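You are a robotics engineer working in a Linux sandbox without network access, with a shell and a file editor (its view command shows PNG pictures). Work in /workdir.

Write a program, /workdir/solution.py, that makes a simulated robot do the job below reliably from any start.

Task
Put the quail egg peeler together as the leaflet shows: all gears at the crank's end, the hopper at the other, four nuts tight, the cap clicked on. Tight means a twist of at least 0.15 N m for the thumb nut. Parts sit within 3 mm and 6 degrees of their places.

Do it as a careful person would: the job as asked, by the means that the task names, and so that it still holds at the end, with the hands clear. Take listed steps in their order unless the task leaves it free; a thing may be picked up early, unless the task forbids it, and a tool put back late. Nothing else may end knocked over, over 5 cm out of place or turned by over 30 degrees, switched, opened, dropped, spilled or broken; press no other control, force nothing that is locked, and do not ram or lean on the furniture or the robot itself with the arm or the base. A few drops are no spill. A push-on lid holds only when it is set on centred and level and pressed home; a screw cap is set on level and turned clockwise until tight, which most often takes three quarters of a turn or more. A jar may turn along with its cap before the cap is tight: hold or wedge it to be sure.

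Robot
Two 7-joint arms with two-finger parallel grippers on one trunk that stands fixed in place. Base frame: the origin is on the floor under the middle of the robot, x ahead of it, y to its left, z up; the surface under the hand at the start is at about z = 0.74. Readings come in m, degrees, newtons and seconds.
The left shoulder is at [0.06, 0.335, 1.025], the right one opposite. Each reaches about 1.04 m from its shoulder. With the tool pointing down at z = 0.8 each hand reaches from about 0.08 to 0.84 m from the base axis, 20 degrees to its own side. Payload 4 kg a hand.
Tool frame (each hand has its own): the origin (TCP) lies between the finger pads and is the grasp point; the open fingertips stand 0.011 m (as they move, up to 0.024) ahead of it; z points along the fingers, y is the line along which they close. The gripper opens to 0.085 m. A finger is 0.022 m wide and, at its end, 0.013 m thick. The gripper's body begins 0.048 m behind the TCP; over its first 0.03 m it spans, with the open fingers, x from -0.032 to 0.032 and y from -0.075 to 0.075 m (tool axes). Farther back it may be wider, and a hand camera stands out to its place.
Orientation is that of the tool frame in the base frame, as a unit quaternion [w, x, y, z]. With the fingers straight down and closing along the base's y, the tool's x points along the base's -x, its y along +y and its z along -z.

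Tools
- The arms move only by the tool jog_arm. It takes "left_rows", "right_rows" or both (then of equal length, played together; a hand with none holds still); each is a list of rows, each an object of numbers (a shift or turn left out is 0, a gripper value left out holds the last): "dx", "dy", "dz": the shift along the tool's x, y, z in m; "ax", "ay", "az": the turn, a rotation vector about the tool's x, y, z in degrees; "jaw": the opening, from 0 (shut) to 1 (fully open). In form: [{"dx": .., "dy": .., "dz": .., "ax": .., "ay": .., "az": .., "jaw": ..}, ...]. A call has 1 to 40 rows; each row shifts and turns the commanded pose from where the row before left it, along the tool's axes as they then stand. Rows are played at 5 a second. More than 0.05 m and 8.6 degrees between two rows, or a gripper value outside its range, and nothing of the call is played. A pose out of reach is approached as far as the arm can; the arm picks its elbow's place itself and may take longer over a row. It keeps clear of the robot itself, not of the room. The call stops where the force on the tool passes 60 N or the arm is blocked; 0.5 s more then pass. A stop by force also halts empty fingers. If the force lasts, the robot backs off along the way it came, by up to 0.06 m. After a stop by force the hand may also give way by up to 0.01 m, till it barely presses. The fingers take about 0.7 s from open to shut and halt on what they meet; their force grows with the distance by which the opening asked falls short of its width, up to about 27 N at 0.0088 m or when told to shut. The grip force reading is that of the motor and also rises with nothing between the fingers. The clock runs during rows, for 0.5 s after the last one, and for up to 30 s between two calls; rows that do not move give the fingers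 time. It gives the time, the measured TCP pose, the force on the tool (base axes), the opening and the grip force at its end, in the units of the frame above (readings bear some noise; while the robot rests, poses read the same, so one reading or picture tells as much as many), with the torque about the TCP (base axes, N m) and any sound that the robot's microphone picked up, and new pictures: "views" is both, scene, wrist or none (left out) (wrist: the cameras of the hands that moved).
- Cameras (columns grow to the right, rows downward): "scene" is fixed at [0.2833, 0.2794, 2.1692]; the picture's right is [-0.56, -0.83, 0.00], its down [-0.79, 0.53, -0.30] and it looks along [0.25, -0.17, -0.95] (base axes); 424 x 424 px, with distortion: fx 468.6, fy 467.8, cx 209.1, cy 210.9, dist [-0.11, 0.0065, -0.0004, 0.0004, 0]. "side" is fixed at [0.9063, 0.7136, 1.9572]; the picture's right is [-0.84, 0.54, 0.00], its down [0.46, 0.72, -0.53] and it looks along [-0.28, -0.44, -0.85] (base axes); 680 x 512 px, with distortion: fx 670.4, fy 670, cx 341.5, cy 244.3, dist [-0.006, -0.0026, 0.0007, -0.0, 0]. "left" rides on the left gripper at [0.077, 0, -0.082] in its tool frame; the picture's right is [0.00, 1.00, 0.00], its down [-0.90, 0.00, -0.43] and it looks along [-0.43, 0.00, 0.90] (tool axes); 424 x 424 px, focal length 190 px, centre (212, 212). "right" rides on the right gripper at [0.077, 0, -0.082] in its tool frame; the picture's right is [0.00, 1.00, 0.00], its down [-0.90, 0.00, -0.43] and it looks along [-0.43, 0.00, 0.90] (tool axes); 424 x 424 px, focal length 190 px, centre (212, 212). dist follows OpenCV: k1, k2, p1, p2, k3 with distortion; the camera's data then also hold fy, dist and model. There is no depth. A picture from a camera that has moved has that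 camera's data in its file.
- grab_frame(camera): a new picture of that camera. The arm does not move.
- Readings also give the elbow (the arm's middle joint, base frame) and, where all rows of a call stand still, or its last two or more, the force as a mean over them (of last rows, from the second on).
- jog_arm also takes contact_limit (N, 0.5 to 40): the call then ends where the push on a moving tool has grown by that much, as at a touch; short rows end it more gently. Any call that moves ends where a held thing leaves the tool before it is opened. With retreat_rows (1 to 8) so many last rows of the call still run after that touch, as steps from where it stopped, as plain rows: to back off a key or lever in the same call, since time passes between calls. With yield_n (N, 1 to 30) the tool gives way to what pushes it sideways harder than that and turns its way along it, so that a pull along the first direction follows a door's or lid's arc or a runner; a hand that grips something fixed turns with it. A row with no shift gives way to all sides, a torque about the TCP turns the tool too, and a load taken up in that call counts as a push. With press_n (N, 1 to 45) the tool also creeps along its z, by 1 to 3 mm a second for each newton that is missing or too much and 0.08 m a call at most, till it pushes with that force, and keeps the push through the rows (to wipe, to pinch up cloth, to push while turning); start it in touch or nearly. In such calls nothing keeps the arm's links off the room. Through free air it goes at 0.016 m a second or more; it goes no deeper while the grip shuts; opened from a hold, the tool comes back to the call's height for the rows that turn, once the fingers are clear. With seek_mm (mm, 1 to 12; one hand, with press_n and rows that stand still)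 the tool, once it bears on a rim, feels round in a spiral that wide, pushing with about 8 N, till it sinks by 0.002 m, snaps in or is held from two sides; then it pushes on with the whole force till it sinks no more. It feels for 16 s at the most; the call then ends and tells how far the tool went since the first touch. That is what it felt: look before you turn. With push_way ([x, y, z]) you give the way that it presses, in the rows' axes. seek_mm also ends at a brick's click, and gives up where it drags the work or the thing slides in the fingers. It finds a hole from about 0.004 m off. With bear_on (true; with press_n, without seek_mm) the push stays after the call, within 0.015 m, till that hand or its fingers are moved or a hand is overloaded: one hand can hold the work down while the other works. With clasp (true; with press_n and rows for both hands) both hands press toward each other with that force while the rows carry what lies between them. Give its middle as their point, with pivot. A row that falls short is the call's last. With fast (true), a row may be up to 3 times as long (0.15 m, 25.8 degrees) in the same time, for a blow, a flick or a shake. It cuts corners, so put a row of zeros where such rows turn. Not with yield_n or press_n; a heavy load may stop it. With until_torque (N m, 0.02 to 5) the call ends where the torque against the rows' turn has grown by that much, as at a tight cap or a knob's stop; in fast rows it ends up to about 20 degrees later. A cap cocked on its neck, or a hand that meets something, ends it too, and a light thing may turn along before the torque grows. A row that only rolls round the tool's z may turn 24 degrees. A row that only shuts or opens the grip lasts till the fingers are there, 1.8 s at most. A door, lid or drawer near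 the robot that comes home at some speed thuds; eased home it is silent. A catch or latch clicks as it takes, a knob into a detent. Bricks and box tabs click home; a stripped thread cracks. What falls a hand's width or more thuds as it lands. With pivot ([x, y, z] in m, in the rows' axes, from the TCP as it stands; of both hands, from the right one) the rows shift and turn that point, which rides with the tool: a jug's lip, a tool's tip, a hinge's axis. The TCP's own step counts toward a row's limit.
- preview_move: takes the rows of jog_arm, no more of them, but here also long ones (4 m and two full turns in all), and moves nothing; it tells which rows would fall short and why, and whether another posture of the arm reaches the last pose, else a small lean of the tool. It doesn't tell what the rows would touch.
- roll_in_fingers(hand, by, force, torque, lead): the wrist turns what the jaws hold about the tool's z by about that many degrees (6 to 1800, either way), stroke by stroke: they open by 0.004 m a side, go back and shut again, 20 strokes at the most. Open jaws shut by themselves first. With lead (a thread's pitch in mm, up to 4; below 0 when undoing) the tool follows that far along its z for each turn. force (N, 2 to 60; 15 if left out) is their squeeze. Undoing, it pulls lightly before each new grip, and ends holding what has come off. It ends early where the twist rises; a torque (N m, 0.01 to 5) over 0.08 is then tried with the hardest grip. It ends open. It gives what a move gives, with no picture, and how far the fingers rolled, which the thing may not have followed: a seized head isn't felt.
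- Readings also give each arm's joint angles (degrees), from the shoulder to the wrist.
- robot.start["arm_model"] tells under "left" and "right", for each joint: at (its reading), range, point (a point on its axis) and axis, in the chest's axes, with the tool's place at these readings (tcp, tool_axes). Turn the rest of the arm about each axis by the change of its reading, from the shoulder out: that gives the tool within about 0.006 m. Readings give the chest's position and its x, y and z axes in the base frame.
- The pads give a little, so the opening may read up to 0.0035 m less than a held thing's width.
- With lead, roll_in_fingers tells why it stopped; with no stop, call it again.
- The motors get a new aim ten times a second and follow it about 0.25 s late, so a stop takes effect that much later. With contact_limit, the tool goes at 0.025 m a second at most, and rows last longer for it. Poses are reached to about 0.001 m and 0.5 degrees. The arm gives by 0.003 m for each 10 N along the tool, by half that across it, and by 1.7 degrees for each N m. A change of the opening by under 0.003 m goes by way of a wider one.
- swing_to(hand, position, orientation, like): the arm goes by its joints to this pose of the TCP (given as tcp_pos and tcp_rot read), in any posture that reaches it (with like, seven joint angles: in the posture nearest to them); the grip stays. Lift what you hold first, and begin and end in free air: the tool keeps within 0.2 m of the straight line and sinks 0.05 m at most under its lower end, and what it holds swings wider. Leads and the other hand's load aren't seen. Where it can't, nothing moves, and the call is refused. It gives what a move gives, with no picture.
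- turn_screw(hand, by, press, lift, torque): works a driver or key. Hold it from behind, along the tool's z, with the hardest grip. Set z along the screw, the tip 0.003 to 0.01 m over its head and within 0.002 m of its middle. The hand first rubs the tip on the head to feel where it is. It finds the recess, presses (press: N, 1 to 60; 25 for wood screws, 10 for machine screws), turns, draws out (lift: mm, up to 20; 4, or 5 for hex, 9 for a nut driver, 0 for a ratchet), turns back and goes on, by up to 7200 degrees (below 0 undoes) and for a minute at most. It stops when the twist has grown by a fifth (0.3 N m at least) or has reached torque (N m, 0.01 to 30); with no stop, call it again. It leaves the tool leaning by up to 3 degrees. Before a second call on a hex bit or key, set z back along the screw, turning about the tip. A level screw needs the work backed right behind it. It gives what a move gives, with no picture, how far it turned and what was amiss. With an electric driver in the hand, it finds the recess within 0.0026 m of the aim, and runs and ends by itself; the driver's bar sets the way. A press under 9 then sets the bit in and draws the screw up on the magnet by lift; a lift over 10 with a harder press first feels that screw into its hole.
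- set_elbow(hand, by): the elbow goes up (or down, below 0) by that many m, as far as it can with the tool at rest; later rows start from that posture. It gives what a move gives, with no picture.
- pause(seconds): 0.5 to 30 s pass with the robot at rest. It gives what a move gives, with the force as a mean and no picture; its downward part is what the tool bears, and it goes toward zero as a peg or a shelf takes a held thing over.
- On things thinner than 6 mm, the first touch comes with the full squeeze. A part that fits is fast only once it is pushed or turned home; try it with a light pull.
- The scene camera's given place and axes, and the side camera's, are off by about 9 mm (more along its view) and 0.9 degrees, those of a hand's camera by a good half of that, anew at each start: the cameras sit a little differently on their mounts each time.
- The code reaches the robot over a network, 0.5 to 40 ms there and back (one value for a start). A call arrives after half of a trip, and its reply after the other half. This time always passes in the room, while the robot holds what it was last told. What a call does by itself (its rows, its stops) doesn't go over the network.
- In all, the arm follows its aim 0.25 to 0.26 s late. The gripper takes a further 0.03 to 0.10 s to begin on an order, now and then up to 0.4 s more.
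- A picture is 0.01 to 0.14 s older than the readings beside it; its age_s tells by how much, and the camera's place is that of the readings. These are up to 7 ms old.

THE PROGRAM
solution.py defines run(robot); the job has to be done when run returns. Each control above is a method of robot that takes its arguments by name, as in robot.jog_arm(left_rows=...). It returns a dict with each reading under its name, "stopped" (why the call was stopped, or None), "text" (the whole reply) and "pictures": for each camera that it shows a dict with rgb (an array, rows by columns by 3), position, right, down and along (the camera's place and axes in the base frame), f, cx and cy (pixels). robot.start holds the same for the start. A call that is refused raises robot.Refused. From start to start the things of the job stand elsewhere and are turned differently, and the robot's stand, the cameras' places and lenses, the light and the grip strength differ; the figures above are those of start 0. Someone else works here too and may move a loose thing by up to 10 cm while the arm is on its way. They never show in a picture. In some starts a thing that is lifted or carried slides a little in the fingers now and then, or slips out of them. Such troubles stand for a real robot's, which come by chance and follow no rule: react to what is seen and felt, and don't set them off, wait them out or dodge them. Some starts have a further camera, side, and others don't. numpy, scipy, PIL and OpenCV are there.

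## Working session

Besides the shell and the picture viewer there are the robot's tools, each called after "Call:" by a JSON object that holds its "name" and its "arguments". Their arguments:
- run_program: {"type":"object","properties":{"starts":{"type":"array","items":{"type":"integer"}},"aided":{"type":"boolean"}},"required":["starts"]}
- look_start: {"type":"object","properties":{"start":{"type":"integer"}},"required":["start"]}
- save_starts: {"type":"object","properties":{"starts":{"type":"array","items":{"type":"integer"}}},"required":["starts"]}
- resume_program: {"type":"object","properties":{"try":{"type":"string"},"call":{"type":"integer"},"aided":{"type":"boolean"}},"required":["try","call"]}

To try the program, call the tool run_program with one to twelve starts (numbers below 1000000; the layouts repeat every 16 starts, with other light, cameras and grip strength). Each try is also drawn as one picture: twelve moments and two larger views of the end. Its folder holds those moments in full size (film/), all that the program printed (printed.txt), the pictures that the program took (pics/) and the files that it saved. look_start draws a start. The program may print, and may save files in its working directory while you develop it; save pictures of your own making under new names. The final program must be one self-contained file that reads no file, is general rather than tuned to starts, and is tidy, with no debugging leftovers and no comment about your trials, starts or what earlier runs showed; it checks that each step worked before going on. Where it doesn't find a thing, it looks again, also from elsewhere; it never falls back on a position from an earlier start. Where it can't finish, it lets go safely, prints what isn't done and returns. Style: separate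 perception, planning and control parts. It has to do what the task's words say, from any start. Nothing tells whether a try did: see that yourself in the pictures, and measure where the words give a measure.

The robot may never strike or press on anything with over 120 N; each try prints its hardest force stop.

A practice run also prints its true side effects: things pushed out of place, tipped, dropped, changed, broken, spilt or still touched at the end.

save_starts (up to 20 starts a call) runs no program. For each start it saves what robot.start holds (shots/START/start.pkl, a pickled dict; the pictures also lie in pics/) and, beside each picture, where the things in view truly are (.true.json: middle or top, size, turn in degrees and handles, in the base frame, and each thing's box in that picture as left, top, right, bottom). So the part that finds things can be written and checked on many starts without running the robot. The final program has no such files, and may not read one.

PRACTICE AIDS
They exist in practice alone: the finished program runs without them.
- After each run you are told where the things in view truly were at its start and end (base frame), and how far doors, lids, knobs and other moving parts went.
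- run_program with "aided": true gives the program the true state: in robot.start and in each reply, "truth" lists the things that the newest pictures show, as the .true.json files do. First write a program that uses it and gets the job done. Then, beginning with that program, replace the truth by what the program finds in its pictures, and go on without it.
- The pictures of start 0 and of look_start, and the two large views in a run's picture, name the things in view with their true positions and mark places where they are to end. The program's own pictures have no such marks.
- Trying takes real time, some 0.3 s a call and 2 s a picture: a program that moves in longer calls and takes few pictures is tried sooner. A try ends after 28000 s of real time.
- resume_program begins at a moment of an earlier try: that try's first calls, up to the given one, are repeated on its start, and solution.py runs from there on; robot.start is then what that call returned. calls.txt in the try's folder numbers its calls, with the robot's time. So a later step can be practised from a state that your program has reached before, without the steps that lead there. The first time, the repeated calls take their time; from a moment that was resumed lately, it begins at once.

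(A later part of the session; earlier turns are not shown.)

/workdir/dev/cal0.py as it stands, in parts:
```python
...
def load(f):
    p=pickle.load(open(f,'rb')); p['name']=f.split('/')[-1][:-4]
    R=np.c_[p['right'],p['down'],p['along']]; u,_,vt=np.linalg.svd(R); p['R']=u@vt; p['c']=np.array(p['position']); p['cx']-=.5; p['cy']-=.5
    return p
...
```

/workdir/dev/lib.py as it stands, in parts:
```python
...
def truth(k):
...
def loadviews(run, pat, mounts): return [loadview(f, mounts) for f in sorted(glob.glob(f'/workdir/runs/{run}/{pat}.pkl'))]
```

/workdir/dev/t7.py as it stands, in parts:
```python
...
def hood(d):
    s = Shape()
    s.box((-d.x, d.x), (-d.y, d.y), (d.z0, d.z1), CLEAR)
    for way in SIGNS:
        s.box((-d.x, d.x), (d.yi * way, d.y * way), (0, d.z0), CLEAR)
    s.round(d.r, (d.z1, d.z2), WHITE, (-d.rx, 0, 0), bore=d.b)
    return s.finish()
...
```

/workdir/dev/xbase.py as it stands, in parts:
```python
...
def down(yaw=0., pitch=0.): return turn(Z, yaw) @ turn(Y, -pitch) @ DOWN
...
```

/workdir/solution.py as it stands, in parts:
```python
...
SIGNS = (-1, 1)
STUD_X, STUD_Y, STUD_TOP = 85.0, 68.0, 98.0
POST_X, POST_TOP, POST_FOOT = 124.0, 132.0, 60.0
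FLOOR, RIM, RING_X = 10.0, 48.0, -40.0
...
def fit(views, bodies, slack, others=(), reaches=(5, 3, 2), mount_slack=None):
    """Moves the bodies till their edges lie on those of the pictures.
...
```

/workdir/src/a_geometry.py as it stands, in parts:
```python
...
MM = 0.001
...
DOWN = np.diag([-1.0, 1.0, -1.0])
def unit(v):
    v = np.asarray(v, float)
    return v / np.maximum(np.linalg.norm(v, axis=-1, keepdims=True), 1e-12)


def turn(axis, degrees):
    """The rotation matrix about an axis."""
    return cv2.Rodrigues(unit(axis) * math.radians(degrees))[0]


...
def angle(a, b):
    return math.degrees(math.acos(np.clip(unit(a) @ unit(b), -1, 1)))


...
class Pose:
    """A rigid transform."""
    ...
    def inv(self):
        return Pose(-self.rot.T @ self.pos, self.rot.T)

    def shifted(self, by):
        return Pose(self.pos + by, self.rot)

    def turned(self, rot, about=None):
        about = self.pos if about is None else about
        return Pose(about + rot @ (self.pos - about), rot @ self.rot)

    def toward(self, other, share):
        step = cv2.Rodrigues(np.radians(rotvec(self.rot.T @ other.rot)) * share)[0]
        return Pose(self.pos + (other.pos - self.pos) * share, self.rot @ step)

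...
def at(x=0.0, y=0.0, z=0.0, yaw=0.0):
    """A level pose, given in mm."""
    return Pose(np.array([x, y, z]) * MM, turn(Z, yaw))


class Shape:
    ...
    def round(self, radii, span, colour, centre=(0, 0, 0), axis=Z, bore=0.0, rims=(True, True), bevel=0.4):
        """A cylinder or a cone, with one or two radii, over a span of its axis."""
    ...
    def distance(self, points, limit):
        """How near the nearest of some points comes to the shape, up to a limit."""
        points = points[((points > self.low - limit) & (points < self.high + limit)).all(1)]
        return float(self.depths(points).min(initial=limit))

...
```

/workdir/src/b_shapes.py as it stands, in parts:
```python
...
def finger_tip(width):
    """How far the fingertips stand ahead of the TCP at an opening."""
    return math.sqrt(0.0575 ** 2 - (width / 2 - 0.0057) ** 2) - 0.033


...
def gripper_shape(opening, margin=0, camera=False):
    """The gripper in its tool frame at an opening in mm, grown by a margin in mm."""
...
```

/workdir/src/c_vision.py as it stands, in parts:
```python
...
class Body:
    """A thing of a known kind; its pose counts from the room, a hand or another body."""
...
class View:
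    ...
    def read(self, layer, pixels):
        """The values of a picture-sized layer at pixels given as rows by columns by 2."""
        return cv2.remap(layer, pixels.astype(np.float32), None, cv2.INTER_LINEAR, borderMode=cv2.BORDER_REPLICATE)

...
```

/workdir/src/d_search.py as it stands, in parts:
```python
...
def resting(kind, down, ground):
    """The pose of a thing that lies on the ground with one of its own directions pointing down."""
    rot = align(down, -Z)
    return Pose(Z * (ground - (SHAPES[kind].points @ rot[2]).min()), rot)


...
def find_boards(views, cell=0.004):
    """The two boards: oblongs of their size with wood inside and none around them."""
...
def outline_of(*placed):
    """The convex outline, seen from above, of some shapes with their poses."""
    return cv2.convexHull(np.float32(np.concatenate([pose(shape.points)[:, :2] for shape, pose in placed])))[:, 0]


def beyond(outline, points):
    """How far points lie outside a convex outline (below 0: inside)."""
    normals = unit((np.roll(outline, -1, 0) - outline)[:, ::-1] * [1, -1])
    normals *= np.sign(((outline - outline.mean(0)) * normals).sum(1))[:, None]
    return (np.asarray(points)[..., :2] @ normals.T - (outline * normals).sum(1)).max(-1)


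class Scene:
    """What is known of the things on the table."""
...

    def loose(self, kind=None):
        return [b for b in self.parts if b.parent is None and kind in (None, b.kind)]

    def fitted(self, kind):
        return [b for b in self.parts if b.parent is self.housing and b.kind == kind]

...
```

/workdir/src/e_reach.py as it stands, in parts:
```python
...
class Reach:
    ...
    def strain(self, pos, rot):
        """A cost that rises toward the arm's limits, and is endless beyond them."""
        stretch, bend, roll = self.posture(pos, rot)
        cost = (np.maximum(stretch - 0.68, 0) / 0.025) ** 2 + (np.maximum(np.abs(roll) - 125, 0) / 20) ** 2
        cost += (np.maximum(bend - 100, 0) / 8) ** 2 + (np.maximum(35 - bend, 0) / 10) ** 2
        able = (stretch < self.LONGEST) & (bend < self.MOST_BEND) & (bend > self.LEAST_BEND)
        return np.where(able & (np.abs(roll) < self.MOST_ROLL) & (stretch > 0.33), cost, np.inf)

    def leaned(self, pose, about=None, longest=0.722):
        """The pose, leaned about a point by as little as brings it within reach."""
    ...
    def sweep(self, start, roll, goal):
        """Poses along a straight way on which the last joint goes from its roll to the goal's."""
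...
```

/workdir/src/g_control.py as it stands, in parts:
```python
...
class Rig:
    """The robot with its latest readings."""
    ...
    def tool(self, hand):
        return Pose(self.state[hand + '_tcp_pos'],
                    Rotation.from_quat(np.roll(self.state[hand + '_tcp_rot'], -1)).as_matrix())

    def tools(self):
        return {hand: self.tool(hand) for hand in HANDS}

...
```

```bash
cd /workdir && cat dev/x4.py dev/x5.py | cut -c1-260; grep -h -i -E "roll|twist|snap|heard" runs/0{09,10,11,12}_start0/printed.txt | cut -c1-420 | head -24
```

```text
def run(robot):
    b = XB(robot); h = 'right'; HR, done = stage(8)
    N = Body('nut', at(474.7, -245.3, 748))
    pick(b, h, N, grip(0, 0, 27, -45), .04, round_=True)
    place(b, h, N, HR, at(-85, -68, 98, 90), .008, .03, done, release=False, over=.008, force=4, top=.92)
    b.snap(h, 'nut_on')
    for i in range(4):
        t0 = time.time()
        r = b.call('roll_in_fingers', hand=h, by=1800, force=15, torque=.2, lead=1.0); b.st(h, 'rolled', HR.pose); print(time.time() - t0, b.last[h + '_joint angles'])
        b.snap(h, 'nut_on'); print([t for t in b.last['truth'] if 'nut' in t['name'] and t['centre'][2] > .8])
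        if r['stopped']: break

def run(robot):
    b = XB(robot); h = 'right'; HR, done = stage(8)
    stud = at(-85, -68); z = 90
    b.jog(h, spin(120)); b.st(h, 'first', HR.pose); z -= 1 / 3
    for i in range(3):
        stroke(b, h, HR, stud, z - .4, 300, .004); z -= 300 / 360
    nutz(b, h, HR, stud, z)
    for i in range(2):
        stroke(b, h, HR, stud, z - .4, 300, .004, fast=True); z -= 300 / 360
    b.jaw(h, .033); nutz(b, h, HR, stud, z); b.by(h, (0, 0, 50))
    for p, stud, n in ((at(495.6, -286.9, 748), at(85, 68), 6), (at(451, -402, 740), at(85, -68), 12)):
        N = Body('nut', p)
        pick(b, h, N, grip(0, 0, 27, -90), .04, round_=True)
        place(b, h, N, HR, stud @ at(0, 0, 98, 111.7 + 90 * (stud.pos[1] > 0)), .008, .03, done, release=False, over=.011, force=4, top=.93)
        z = 90; b.jog(h, spin(45))
        for i in range(n):
            r = stroke(b, h, HR, stud, max(z - .4, 84), 280, .004, until_torque=.12); z -= 280 / 360
            if r['stopped']: break
        nutz(b, h, HR, stud, z)
        if n > 6:
            for i in range(2):
                b.jog(h, [dict(jaw=0.)] + spin(40, 3), until_torque=.22); b.st(h, 'tight', HR.pose); b.call('pause', seconds=1); b.st(h, 'rest', HR.pose)
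                b.jog(h, [dict(jaw=.033 / .085)] + spin(-30)); nutz(b, h, HR, stud, z)
        b.jaw(h, .033); b.by(h, (0, 0, 50))
    stud = at(85, 68); b.go(h, HR.pose @ stud @ grip(0, 0, 112, 70), top=.9)
    for i in range(2):
        b.jog(h, [dict(jaw=0.)] + spin(60, 3), until_torque=.22); b.st(h, 'tight', HR.pose); b.call('pause', seconds=1); b.st(h, 'rest', HR.pose)
        b.jog(h, [dict(jaw=.033 / .085)] + spin(-30)); nutz(b, h, HR, stud, 85)
    b.by(h, (0, 0, 50)); park(b, h)
   TEXT fingers rolled: 0.0 | strokes: 0 | stopped: the jaws are shut, and hold nothing
[41] rolled t=194.2 right [84.69, 67.49, 121.59] yaw -90.26 tilt [0.44, 0.18] F=[0.4, 0.7, -0.1] T=[-0.01, -0.02, -0.02] w=0.0
5.132706880569458 [22.5, 48.5, -8.6, 67.2, 7.4, 64.5, -53.3] {'stopped': 'the jaws are shut, and hold nothing', 'time_s': 194.2, 'fingers rolled': 0.0, 'strokes': 0}
   TEXT fingers rolled: 0.0 | strokes: 0 | stopped: the jaws are shut, and hold nothing
[43] rolled t=196.3 right [84.69, 67.49, 121.59] yaw -90.26 tilt [0.44, 0.18] F=[-0.6, 0.3, 0.2] T=[0.01, 0.02, -0.01] w=0.0
4.219310283660889 [22.5, 48.5, -8.6, 67.2, 7.4, 64.5, -53.3] {'stopped': 'the jaws are shut, and hold nothing', 'time_s': 196.3, 'fingers rolled': 0.0, 'strokes': 0}
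   TEXT fingers rolled: 0.0 | strokes: 0 | stopped: the jaws are shut, and hold nothing
[45] rolled t=198.3 right [84.69, 67.49, 121.59] yaw -90.26 tilt [0.44, 0.18] F=[0.7, -0.4, -0.7] T=[0.0, 0.0, 0.05] w=0.0
4.814910888671875 [22.5, 48.5, -8.6, 67.2, 7.4, 64.5, -53.3] {'stopped': 'the jaws are shut, and hold nothing', 'time_s': 198.3, 'fingers rolled': 0.0, 'strokes': 0}
   TEXT fingers rolled: 0.0 | strokes: 0 | stopped: the jaws are shut, and hold nothing
[47] rolled t=200.4 right [84.69, 67.49, 121.59] yaw -90.26 tilt [0.44, 0.18] F=[-0.3, 0.4, -0.3] T=[-0.01, -0.02, 0.0] w=0.0
5.005764722824097 [22.5, 48.5, -8.6, 67.2, 7.4, 64.5, -53.3] {'stopped': 'the jaws are shut, and hold nothing', 'time_s': 200.4, 'fingers rolled': 0.0, 'strokes': 0}
   TEXT fingers rolled: 950.0 | strokes: 6
[12] rolled t=253.7 right [-84.11, -68.43, 115.76] yaw 174.72 tilt [-0.12, 0.23] F=[-0.8, 0.3, -0.6] T=[0.01, 0.04, 0.0] w=0.0353
   TEXT fingers rolled: 900.0 | strokes: 6
[14] rolled t=323.9 right [-84.87, -68.41, 113.66] yaw 174.12 tilt [-0.16, -0.02] F=[0.2, -0.2, -0.4] T=[0.01, 0.01, 0.0] w=0.0353
   TEXT fingers rolled: 910.0 | strokes: 6
[16] rolled t=394.6 right [-85.02, -68.57, 112.36] yaw 164.16 tilt [0.55, 0.43] F=[-0.5, 0.0, -0.1] T=[-0.01, 0.03, -0.02] w=0.0353
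   STOPPED the twist at the wrist rose to the torque asked for
   TEXT fingers rolled: 284.0 | strokes: 4 | stopped: the twist at the wrist rose to the torque asked for
[18] rolled t=432.1 right [-84.76, -68.68, 111.86] yaw -76.33 tilt [0.18, 0.18] F=[1.2, 0.6, 0.2] T=[-0.04, 0.04, -0.02] w=0.0353
   TEXT heard: snap
```

```bash
cd /workdir && sed -i 's/(stretch > 0.33)/(stretch > 0.29)/' src/e_reach.py && cat > src/f_planner.py <<'EOF'


# approach and held are the tool's poses in the part's frame before and after the fingers shut.
Grip = namedtuple('Grip', 'approach held width cost')
Plan = namedtuple('Plan', 'cost hand grip goal')
# A part's place in the housing, and how far above it the part is lined up.
Step = namedtuple('Step', 'kind seat hover')

TILTS, ALL_ROUND = (0, -10, 10, -20, 20, -32, 32), range(0, 360, 15)
GRIP_PLAY, RELEASE_PLAY = 0.014, 0.008
NUT_START, NUT_SEAT, NUT_GRIP, NUT_LEAD = 90.0, 84.0, 27.0, 1.0
STUDS = [(STUD_X * sx, STUD_Y * sy) for sx in (1, -1) for sy in (1, -1)]

# The shafts go a little toward the post, so that their gears clear the bar.
STEPS = ([Step('basket', at(0, 0, FLOOR), 0.048)]
         + [Step('plate', at(STUD_X * way, 0, FLOOR, 90), 0.048) for way in (1, -1)]
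         + [Step('roller', at(1.3, 27 * way, 58), 0.03) for way in (1, -1)]
         + [Step('worm', at(1.3, 0, 66), 0.024)]
         + [Step('bar', at(STUD_X * way, 0, 76, 90), 0.03) for way in (1, -1)]
         + [Step('nut', at(x, y, NUT_START), 0.016) for x, y in STUDS]
         + [Step('hood', at(0, 0, RIM), 0.045), Step('hopper', at(RING_X, 0, 100.5), 0.024),
            Step('gear', at(POST_X, 0, POST_FOOT), 0.08), Step('crank', at(POST_X, 0, 108), 0.032),
            Step('cap', at(POST_X, 0, 122), 0.018)])


def grips_at(point, width, depth, closings=(0, 180), cost=0.0, tilts=TILTS, skews=(0,)):
    """Grips from above on a point of a part, with the fingertips depth below it; all in mm.
    They may tilt about the line along which they close, or be skewed across it."""
    point, grips = np.array(point) * MM, []
    for closing, tilt, skew in itertools.product(closings, tilts, skews):
        rot = turn(Z, closing) @ DOWN @ turn(Y, tilt)
        ahead = (depth - 11 * abs(rot[2, 0])) / -rot[2, 2] * MM
        held = Pose(point + rot[:, 2] * (ahead - finger_tip(width * MM)), rot)
        grips.append(Grip(held.turned(turn(rot[:, 0], skew), point), held, width * MM,
                          cost + (tilt / 15) ** 2 + (skew / 3) ** 2))
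    return grips


GRIPS = {
    'housing': [g for x in (-50, -25, 0, 25, 50) for way in SIGNS for g in grips_at((x, 56.5 * way, 42), 9, 14)]
    + [g for y in (-25, 0, 25) for g in grips_at((-108, y, 40), 4, 14, (90, 270), 1)],
    'basket': grips_at((0, 0, 22), 10, 14),
    'plate': [g for x in (0, -27, 27) for g in grips_at((x, 0, 52), 12, 14, cost=abs(x) / 50,
                                                         skews=(0, -3, 3, -6, 6, -9, 9, -12, 12))],
    'roller': grips_at((4, 0, 0), 20, 7.5),
    'worm': grips_at((4, 0, 0), 21.5, 5, tilts=(0, -10, 10)),
    'bar': [g for x in (-28, 28, -38, 38) for g in grips_at((x, 0, 4), 18, 5, cost=abs(x) / 20, tilts=TILTS[:5])],
    'nut': grips_at((0, 0, 9), 23.2, 6, ALL_ROUND) + grips_at((0, 0, 11), 23.2, 4.5, ALL_ROUND, 2, TILTS[:5])
    + grips_at((0, 0, 12), 23.2, 2.5, ALL_ROUND, 5, TILTS[:1]),
    'hood': [g for c in ALL_ROUND for g in grips_at((RING_X, 0, 62), 46, 7.5, (c,), 3 * (turn(Z, c)[0, 0]) ** 2)],
    'hopper': grips_at((0, 0, 41.5), 58, 8, ALL_ROUND),
    'gear': grips_at((0, 0, 41), 20, 10, ALL_ROUND),
    'crank': [g for c in (0, -20, 20) for g in grips_at((0, 0, 9), 21.3, 6, (c, c + 180), abs(c) / 15)],
    'cap': grips_at((0, 0, 9), 18, 6, ALL_ROUND) + grips_at((0, 0, 12), 18, 2.5, ALL_ROUND, 5, TILTS[:1]),
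}


def variants(kind, pose):
    """The poses that are the same to a part as a given one."""
    yaws = ALL_ROUND if ROUND.get(kind) is Z else (0, 180) if kind in TWO_WAY else (0,)
    return [pose @ at(yaw=yaw) for yaw in yaws]


def clearance(shape, pose, bodies, limit=0.012):
    """The narrowest gap between a shape and some bodies, up to a limit."""
    gap = limit
    for body in bodies:
        other, there = body.shape, body.place().inv() @ pose
        if np.linalg.norm(there(shape.middle) - other.middle) < shape.radius + other.radius + limit:
            gap = min(gap, other.distance(there(shape.cloud), limit), shape.distance(there.inv()(other.cloud), limit))
    return gap


def lowest(shape, pose):
    return pose(shape.points)[:, 2].min()


def crowding(width, tool, bodies):
    """A cost for how near the gripper comes to the table and to some bodies."""
    shape = gripper_shape(round(width / MM), camera=True)
    gap = min(clearance(shape, tool, bodies, 0.005), lowest(shape, tool) - TABLE) / MM
    return ((5 - gap) / 2.5) ** 2 if gap > 0.7 else math.inf


class Planner:
    """Chooses hands, grips, ways and spots."""

    def __init__(self, scene, reach):
        self.scene, self.reach = scene, reach

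    def _strain(self, hand, pos, rot, hover):
        """The cost of tool poses that are come to from a height above them."""
        strain = self.reach[hand].strain
        return (strain(pos, rot) + strain(pos + Z * hover, rot)) / 2 + (1 + rot[..., 2, 2]) * 12

    def _around(self, part, goal):
        """What the fingers must clear at a goal. At the worm's they come to rest on the rollers."""
        rollers = self.scene.fitted('roller') if part.kind == 'worm' else []
        return self.scene.bodies(part, *rollers) + [Body(part.kind, goal)] * (part.kind == 'housing')

    def transfer(self, part, goals, hover, tools, hands, grips=None):
        """The best hand and grip to take a part to one of some goals, or None.
        hands gives a cost for each hand that may be used."""
        grips, place = grips or GRIPS[part.kind], part.place()
        (pick_pos, pick_rot), (held_pos, held_rot) = (
            (np.array([p.pos for p in poses]), np.array([p.rot for p in poses]))
            for poses in ([place @ g.approach for g in grips], [g.held for g in grips]))
        costs = []
        for hand, extra in hands.items():
            first = extra + np.array([g.cost for g in grips]) + self._strain(hand, pick_pos, pick_rot, 0.008)
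            rolls_there = self.reach[hand].posture(pick_pos, pick_rot)[2]
            first += np.abs(rolls_there - self.reach[hand].posture(tools[hand].pos, tools[hand].rot)[2]) / 100
            for goal in goals:
                pos, rot = goal(held_pos), goal.rot @ held_rot
                costs.append(first + self._strain(hand, pos, rot, hover)
                             + np.abs(self.reach[hand].posture(pos, rot)[2] - rolls_there) / 200)
        costs = np.reshape(costs, (len(hands), len(goals), len(grips)))
        at_pick = functools.lru_cache(None)(
            lambda k: crowding(grips[k].width + GRIP_PLAY, place @ grips[k].approach, self.scene.bodies()))
        best, budget = Plan(math.inf, None, None, None), 200
        for h, j, k in zip(*np.unravel_index(np.argsort(costs, axis=None), costs.shape)):
            if costs[h, j, k] >= best.cost or (budget <= 0 and best.hand):
                break
            cost = costs[h, j, k] + at_pick(k)
            if cost < best.cost:
                budget -= 1
                cost += crowding(grips[k].width + RELEASE_PLAY, goals[j] @ grips[k].held, self._around(part, goals[j]))
                if cost < best.cost:
                    best = Plan(cost, list(hands)[h], grips[k], goals[j])
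        return best if best.hand else None

    def delivery(self, part, width, goals, hover, tool):
        """The best of some goals for a part as it lies in the hand, or None."""
        hand, best = part.parent, (math.inf, None)
        posture = self.reach[hand].posture
        for goal in goals:
            there = goal @ part.pose.inv()
            cost = self._strain(hand, there.pos, there.rot, hover)
            cost += abs(posture(there.pos, there.rot)[2] - posture(tool.pos, tool.rot)[2]) / 60
            if cost < best[0]:
                cost += crowding(width + RELEASE_PLAY, there, self._around(part, goal))
                best = min(best, (cost, goal), key=lambda option: option[0])
        return best[1]

    def route(self, hand, start, roll, goal, width, load=None):
        """A way to a goal, in legs: up, across at a safe height, and down."""
        reach, bodies = self.reach[hand], [b for b in self.scene.bodies() if not isinstance(b.parent, str)]
        shapes = [(gripper_shape(round(width / MM), camera=True), Pose())] + ([(load.shape, load.pose)] if load else [])
        floor = TABLE + (0.09 if np.linalg.norm((goal.pos - start.pos)[:2]) > 0.05 else 0.02)
        for height in np.arange(0.8, 1.1, 0.012):
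            first, last = (reach.leaned(p.shifted(Z * (height - p.pos[2]))) if p.pos[2] < height else p
                           for p in (start, goal))
            across = reach.sweep(first, roll, last)
            checks = [a.toward(b, share) for a, b in zip([first] + across, across) for share in (0, 0.5)] + [last]
            if all(lowest(s, p @ offset) > floor and clearance(s, p @ offset, bodies) >= 0.012
                   for p in checks for s, offset in shapes):
                break
        return [[first]] * (first is not start) + [across] + [[goal]] * (last is not goal)

    def spots(self, part):
        """Level, free places where a part can be put down, nearest first."""
        scene, here, shape = self.scene, part.place(self.tools_for(part)), part.shape
        return []

    def burden(self, housing):
        """How hard the rest of the job is to reach with the housing at a pose."""
        def stretches(point):
            return np.array([r.posture(point, DOWN)[0] for r in self.reach.values()])

        cost = sum((max(stretches(housing(np.array([x, y, NUT_START + NUT_GRIP]) * MM)).min() - 0.675, 0) / 0.015) ** 2
                   for x, y in STUDS)
        for step in STEPS:
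            grip = GRIPS[step.kind][0].held.pos
            ends = [[housing(step.seat(grip) + Z * step.hover)]] + [[b.pose(grip)] for b in self.scene.loose(step.kind)[:1]]
            cost += sum((np.maximum(stretches(end[0]) - 0.69, 0) / 0.03) ** 2 for end in ends).min()
        return cost

    def housing_spot(self):
        """Where to slide the housing to bring its places within reach, or None if it may stay."""
        housing, scene = self.scene.housing, self.scene
        shifts = [np.array([x, y, 0]) for x in np.arange(-0.2, 0.06, 0.012) for y in np.arange(-0.12, 0.121, 0.012)]
        costs = [self.burden(housing.pose.shifted(s)) + np.linalg.norm(s) / 0.06 + 1.5 for s in shifts]
        bench, best = scene.bench(), (self.burden(housing.pose), None)
        limits = [(b, min(0.012, clearance(housing.shape, housing.pose, [b]) - 0.001)) for b in scene.bodies(housing)]
        for k in np.argsort(costs):
            goal = housing.pose.shifted(shifts[k])
            if costs[k] >= best[0]:
                break
            if beyond(bench, goal(housing.shape.points)).max() > 0:
                continue
            way = [housing.pose.toward(goal, t) for t in np.linspace(1, 0, 10)[:-1]]
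            if all(clearance(housing.shape, p, [b]) >= limit for p in way for b, limit in limits):
                cost = costs[k] + ((0.04 - clearance(housing.shape, goal, scene.loose(), 0.04)) / 0.012) ** 2
                best = min(best, (cost, goal), key=lambda option: option[0])
        return best[1]

    def pull(self, goal, tools, hands):
        """A plan to slide the housing, held near the line along which its middle goes."""
        housing = self.scene.housing
        way = unit(housing.pose.rot.T @ (goal.pos - housing.pose.pos))
        grips = [g._replace(cost=g.cost + (np.cross(g.held.pos - X * 0.008, way)[2] / 0.015) ** 2)
                 for g in GRIPS['housing']]
        return self.transfer(housing, [goal], 0, tools, hands, grips)
EOF
python - <<'EOF'
p='/workdir/src/f_planner.py'; s=open(p).read()
a=s.index("    def spots(self, part):"); b=s.index("    def burden")
s=s[:a]+'''    def spots(self, part, near):
        """Free and level places where a part can be put down upright, those near a point first."""
        scene, shape = self.scene, part.shape
        bench, others = scene.bench(), [b for b in scene.bodies(part) if b.kind != 'board']
        outlines = [(b, outline_of((b.shape, b.pose))) for b in scene.boards]
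        grid = np.mgrid[0.3:0.8:0.03, -0.45:0.55:0.03].reshape(2, -1).T
        for spot in grid[np.argsort(np.linalg.norm(grid - near[:2], axis=1))]:
            for yaw in (0,) if ROUND.get(part.kind) is Z else (90, 0):
                pose = Pose((*spot, 0), turn(Z, yaw)) @ resting(part.kind, -Z, TABLE)
                points = pose(shape.cloud)
                gaps = [(b, beyond(outline, points)) for b, outline in outlines]
                on_board = any(b is not scene.rack and gap.max() < -0.008 for b, gap in gaps)
                if beyond(bench, points).max() < -0.008 and (on_board or all(gap.min() > 0.022 for _, gap in gaps)):
                    pose = pose.shifted(Z * BOARD * on_board)
                    if clearance(shape, pose, others, 0.035) >= 0.035:
                        yield pose

    def relay(self, part, goals, hover, tools, hands):
        """Goals at which to put a part down so that it can then be taken to one of the given ones."""
        place = part.place(tools)
        stand_in = Body(part.kind, place)
        for spot in itertools.islice(self.spots(part, (place.pos + goals[0].pos) / 2), 0, 40, 2):
            stops = [spot @ at(yaw=yaw) for yaw in (ALL_ROUND if ROUND.get(part.kind) is Z else (0, 180))]
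            stops = [s for s in stops if np.linalg.norm(s(part.shape.middle) - spot(part.shape.middle)) < 0.012]
            stand_in.pose = spot
            if self.transfer(stand_in, goals, hover, tools, dict.fromkeys(self.reach, 0)) is None:
                continue
            if isinstance(part.parent, str):
                able = self.delivery(part, GRIPS[part.kind][0].width, stops, 0.02, tools[part.parent])
            else:
                able = self.transfer(part, stops, 0.02, tools, hands)
            if able:
                return stops
        return None

'''+s[b:]
s=s.replace('''        return self.scene.bodies(part, *rollers) + [Body(part.kind, goal)] * (part.kind == 'housing')
''','''        return self.scene.standing(part, *rollers)
''').replace("def _around(self, part, goal):","def _around(self, part):").replace("self._around(part, goals[j])","self._around(part)").replace("self._around(part, goal)","self._around(part)")
s=s.replace("place @ grips[k].approach, self.scene.bodies()))","place @ grips[k].approach, self.scene.standing()))")
s=s.replace("[b for b in self.scene.bodies() if not isinstance(b.parent, str)]","self.scene.standing()")
s=s.replace("[b for b in scene.bodies(part) if b.kind != 'board']","[b for b in scene.standing(part) if b.kind != 'board']")
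s=s.replace('''            ends = [[housing(step.seat(grip) + Z * step.hover)]] + [[b.pose(grip)] for b in self.scene.loose(step.kind)[:1]]
            cost += sum((np.maximum(stretches(end[0]) - 0.69, 0) / 0.03) ** 2 for end in ends).min()
''','''            ends = [housing(step.seat(grip) + Z * step.hover)] + [b.pose(grip) for b in self.scene.loose(step.kind)[:1]]
            cost += sum((np.maximum(stretches(end) - 0.69, 0) / 0.03) ** 2 for end in ends).min()
''')
open(p,'w').write(s)
p='/workdir/src/d_search.py'; s=open(p).read()
s=s.replace('''    def loose(self''','''    def standing(self, *without):
        """The bodies that are not in a hand."""
        return [b for b in self.bodies(*without) if not isinstance(b.parent, str)]

    def loose(self''')
open(p,'w').write(s)
EOF
cat > dev/t15.py <<'EOF'
exec(open('/workdir/dev/lib.py').read())
class R: pass
for k in map(int, sys.argv[1:]):
    r = R(); r.start = pickle.load(open(f'/workdir/shots/{k}/start.pkl', 'rb')); rig = Rig(r); sc = Scene(); T = truth(k)
    sc.housing = [b for b in T if b.kind == 'housing'][0]; sc.parts = [b for b in T if b.kind != 'housing']
    bar = min(sc.loose('bar'), key=lambda b: b.pose.pos[0]); hood = sc.loose('hood')[0]
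    f = f'/workdir/dev/found_{k}.pkl'
    if os.path.exists(f):
        M = pickle.load(open('/workdir/dev/mounts13.pkl', 'rb')); V = loadviews(f'013_start{k}', 'survey*', {h: Pose(*m) for h, m in M[k].items()})
        sc.boards = find_boards(V); [fit(V, [b], [(5, 5, .01, .01, .01, 2)], T) for b in sc.boards]
        F = pickle.load(open(f, 'rb')); sc.parts += [Body(kk, Pose(p, q)) for kk, p, q in F if kk == 'cap']
        sc.parts.append(Body('nut', Pose(min((p for kk, p, q in F if kk == 'nut'), key=lambda p: p[1]))))
    else:
        sc.boards = [Body('board', Pose([*bar.pose([0, .092, 0])[:2], TABLE], bar.pose.rot @ turn(Z, 90))), Body('board', Pose([hood.pose.pos[0] - .1, hood.pose.pos[1] - .043, TABLE]))]
        sc.parts += [Body('cap', at(*(hood.pose.pos * 1000 + [-190, -140, 0]))), Body('nut', at(*(bar.pose.pos * 1000 + [-50, -100, -8])))]
    sc.rack = sc.boards[0]
    P = Planner(sc, rig.reach); hands = dict(left=0, right=0); tools = rig.tools(); t0 = time.time()
    g = P.housing_spot(); s = f'{k}: burden {P.burden(sc.housing.pose):.1f}'
    if g:
        p = P.pull(g, tools, hands); s += f' -> {P.burden(g):.1f} by {((g.pos - sc.housing.pose.pos)[:2] * 1000).round()} {p and (p.hand, round(p.cost, 1), (p.grip.held.pos * 1000).round().tolist())}'; sc.housing.pose = g
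    s += f' {time.time() - t0:.0f}s;'
    for st in STEPS:
        t0 = time.time(); goals = variants(st.kind, sc.housing.pose @ st.seat)
        plans = [(P.transfer(b, goals, st.hover, tools, hands), b) for b in sc.loose(st.kind)]
        ok = [x for x in plans if x[0]]
        if ok:
            p, b = min(ok, key=lambda x: x[0].cost); s += f' {st.kind}:{p.hand[0]}{p.cost:.0f}/{angle(p.grip.held.rot[:,2], -Z):.0f}' + (f'/sk{p.grip.held.gap(p.grip.approach)[1]:.0f}' if p.grip.held.gap(p.grip.approach)[1] > 1 else '')
        else:
            b = plans[0][1]; s += f' {st.kind}:NONE relay={bool(P.relay(b, goals, st.hover, tools, hands))}'
        if time.time() - t0 > 2: s += f'({time.time() - t0:.0f}s)'
        b.parent, b.pose = sc.housing, st.seat
    print(s, flush=True)
EOF
export OMP_NUM_THREADS=1 OPENBLAS_NUM_THREADS=1; (timeout 500 python dev/t15.py 0 1 2 3 4 5 6 7 > v/o1.txt 2>&1 & timeout 500 python dev/t15.py 8 9 10 11 12 13 14 15 > v/o2.txt 2>&1; wait); cat v/o1.txt v/o2.txt
```

```text
0: burden 27.1 -> 8.4 by [-44. -36.] ('left', np.float64(3.0), [-50.0, 56.0, 52.0]) 11s; basket:l1/0 plate:r7/0/sk3 plate:r8/10/sk3 roller:r2/0 roller:r2/0 worm:r1/0 bar:r3/0 bar:r4/10 nut:r1/0 nut:l0/0 nut:l1/10 nut:r1/0 hood:l2/0 hopper:l1/0 gear:l0/0 crank:l2/0 cap:l1/0
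1: burden 3.6 -> 0.0 by [-32. -12.] ('left', np.float64(1.3), [-25.0, 56.0, 52.0]) 10s; basket:l1/0 plate:r4/0 plate:r4/0 roller:r2/0 roller:r2/0 worm:r2/0 bar:r3/0 bar:r3/0 nut:l1/0 nut:l1/10 nut:r2/10 nut:r3/0 hood:l3/0 hopper:l0/0 gear:l0/0 crank:l3/10 cap:l1/0
2: burden 50.6 -> 28.6 by [-32. -24.] ('right', np.float64(1.9), [-108.0, -25.0, 50.0]) 11s; basket:l1/0 plate:l17/32/sk6 plate:r6/10/sk3 roller:l4/10 roller:r5/10 worm:r5/0 bar:l3/0 bar:r2/0 nut:l1/0 nut:l1/0 nut:r1/0 nut:r1/0 hood:l3/0 hopper:l1/0 gear:l1/0 crank:l2/0 cap:l1/0
3: burden 10.6 -> 1.7 by [-44. -12.] ('left', np.float64(0.9), [25.0, -56.0, 52.0]) 11s; basket:l1/0 plate:r4/0 plate:r4/10 roller:r2/0 roller:r2/0 worm:r1/0 bar:r3/0 bar:l3/0 nut:l0/0 nut:l0/0 nut:l0/0 nut:r1/0 hood:l3/0 hopper:l0/0 gear:l0/0 crank:l2/10 cap:l1/0
4: burden 123.0 -> 12.1 by [-92.  -0.] ('left', np.float64(1.2), [0.0, -56.0, 52.0]) 10s; basket:l1/0 plate:r6/0/sk3 plate:r7/10/sk3 roller:r2/0 roller:r1/0 worm:r1/0 bar:r3/0 bar:r3/0 nut:l1/10 nut:l0/0 nut:r4/10 nut:r4/0 hood:l2/0 hopper:l1/0 gear:l1/10 crank:l2/10 cap:l4/20
5: burden 80.1 -> 7.3 by [-92. -36.] ('left', np.float64(1.1), [25.0, -56.0, 52.0]) 12s; basket:l1/0 plate:r6/0/sk3 plate:r7/10/sk3 roller:r2/0 roller:r2/0 worm:r1/0 bar:r3/0 bar:r3/0 nut:l1/0 nut:r1/0 nut:l0/0 nut:r3/0 hood:l2/0 hopper:l0/0 gear:l0/0 crank:l3/0 cap:l1/0
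6: burden 10.2 -> 4.1 by [  4. -72.] ('right', np.float64(1.4), [2.0, 56.0, 54.0]) 10s; basket:l1/0 plate:r4/0 plate:r4/10 roller:r2/0 roller:r2/0 worm:r2/0 bar:r3/0 bar:l3/0 nut:r1/0 nut:l1/0 nut:l1/0 nut:l3/10 hood:l2/0 hopper:l1/0 gear:l1/0 crank:l4/10 cap:l1/0
7: burden 53.4 -> 5.1 by [-56.  12.] ('right', np.float64(1.2), [0.0, -56.0, 52.0]) 12s; basket:l1/0 plate:r6/0/sk3 plate:r5/10/sk3 roller:r1/0 roller:r1/0 worm:r1/0 bar:r3/0 bar:r3/0 nut:r1/0 nut:l1/0 nut:l4/10 nut:r3/10 hood:l2/0 hopper:l1/10 gear:r2/10 crank:r3/0 cap:l4/20
8: burden 41.5 -> 20.1 by [-32. -12.] ('right', np.float64(0.6), [50.0, 56.0, 52.0]) 12s; basket:l2/0 plate:r6/10/sk3 plate:r8/10/sk3 roller:r2/0 roller:r6/10 worm:r3/10 bar:r3/0 bar:l3/0 nut:l1/0 nut:l1/0 nut:l1/0 nut:l2/10 hood:l3/0 hopper:l1/0 gear:l0/0 crank:NONE relay=False(4s) cap:l1/0
9: burden 0.0 11s; basket:l1/0 plate:r4/0 plate:r3/0 roller:r2/0 roller:r2/0 worm:r1/0 bar:r3/0 bar:r2/0 nut:l1/0 nut:r2/10 nut:r2/10 nut:l4/10 hood:l2/0 hopper:l0/0 gear:l0/0 crank:l2/0 cap:l2/10
10: burden 0.0 11s; basket:l1/0 plate:r4/0 plate:r3/0 roller:r2/0 roller:r2/0 worm:r2/0 bar:r3/0 bar:r3/0 nut:l2/10 nut:l2/10 nut:r3/10 nut:l3/10 hood:l2/0 hopper:l0/0 gear:l0/0 crank:l2/10 cap:r2/0
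11: burden 23.1 11s; basket:l1/0 plate:r6/10/sk3 plate:r8/10/sk3 roller:r2/0 roller:r5/10 worm:r3/10 bar:r3/0 bar:l3/0 nut:r0/0 nut:l3/10 nut:l3/10 nut:l6/10 hood:l3/0 hopper:l1/0 gear:l1/0 crank:l2/0 cap:l1/0
12: burden 0.3 10s; basket:l1/0 plate:r4/0 plate:r4/10 roller:r2/0 roller:r2/0 worm:r1/0 bar:r3/0 bar:r3/0 nut:l1/0 nut:l0/0 nut:r1/0 nut:r1/0 hood:l2/0 hopper:l0/0 gear:l0/0 crank:l2/0 cap:l1/0
13: burden 105.2 10s; basket:l1/0 plate:r22/32/sk6 plate:r15/0/sk9 roller:r4/10 roller:r4/0 worm:r6/0 bar:l6/20 bar:r2/0 nut:l1/10 nut:r3/10 nut:l1/0 nut:r2/0 hood:l3/10 hopper:l4/20 gear:l4/10 crank:NONE relay=False(4s) cap:l4/10
14: burden 30.0 11s; basket:l1/0 plate:r6/10/sk3 plate:l19/32/sk6 roller:r2/0 roller:r3/10 worm:r2/10 bar:r3/0 bar:l3/0 nut:r0/0 nut:l1/0 nut:l1/0 nut:l3/10 hood:l2/0 hopper:l1/0 gear:l0/0 crank:l1/0 cap:l2/10
15: burden 4.7 -> 0.1 by [-32.  12.] ('right', np.float64(3.9), [-108.0, 25.0, 50.0]) 11s; basket:l1/0 plate:r4/0 plate:r4/0 roller:r2/0 roller:r2/0 worm:r1/0 bar:r3/0 bar:r2/0 nut:l0/0 nut:l1/0 nut:r1/0 nut:l4/10 hood:l2/0 hopper:l0/0 gear:l1/0 crank:l3/0 cap:l1/0
```

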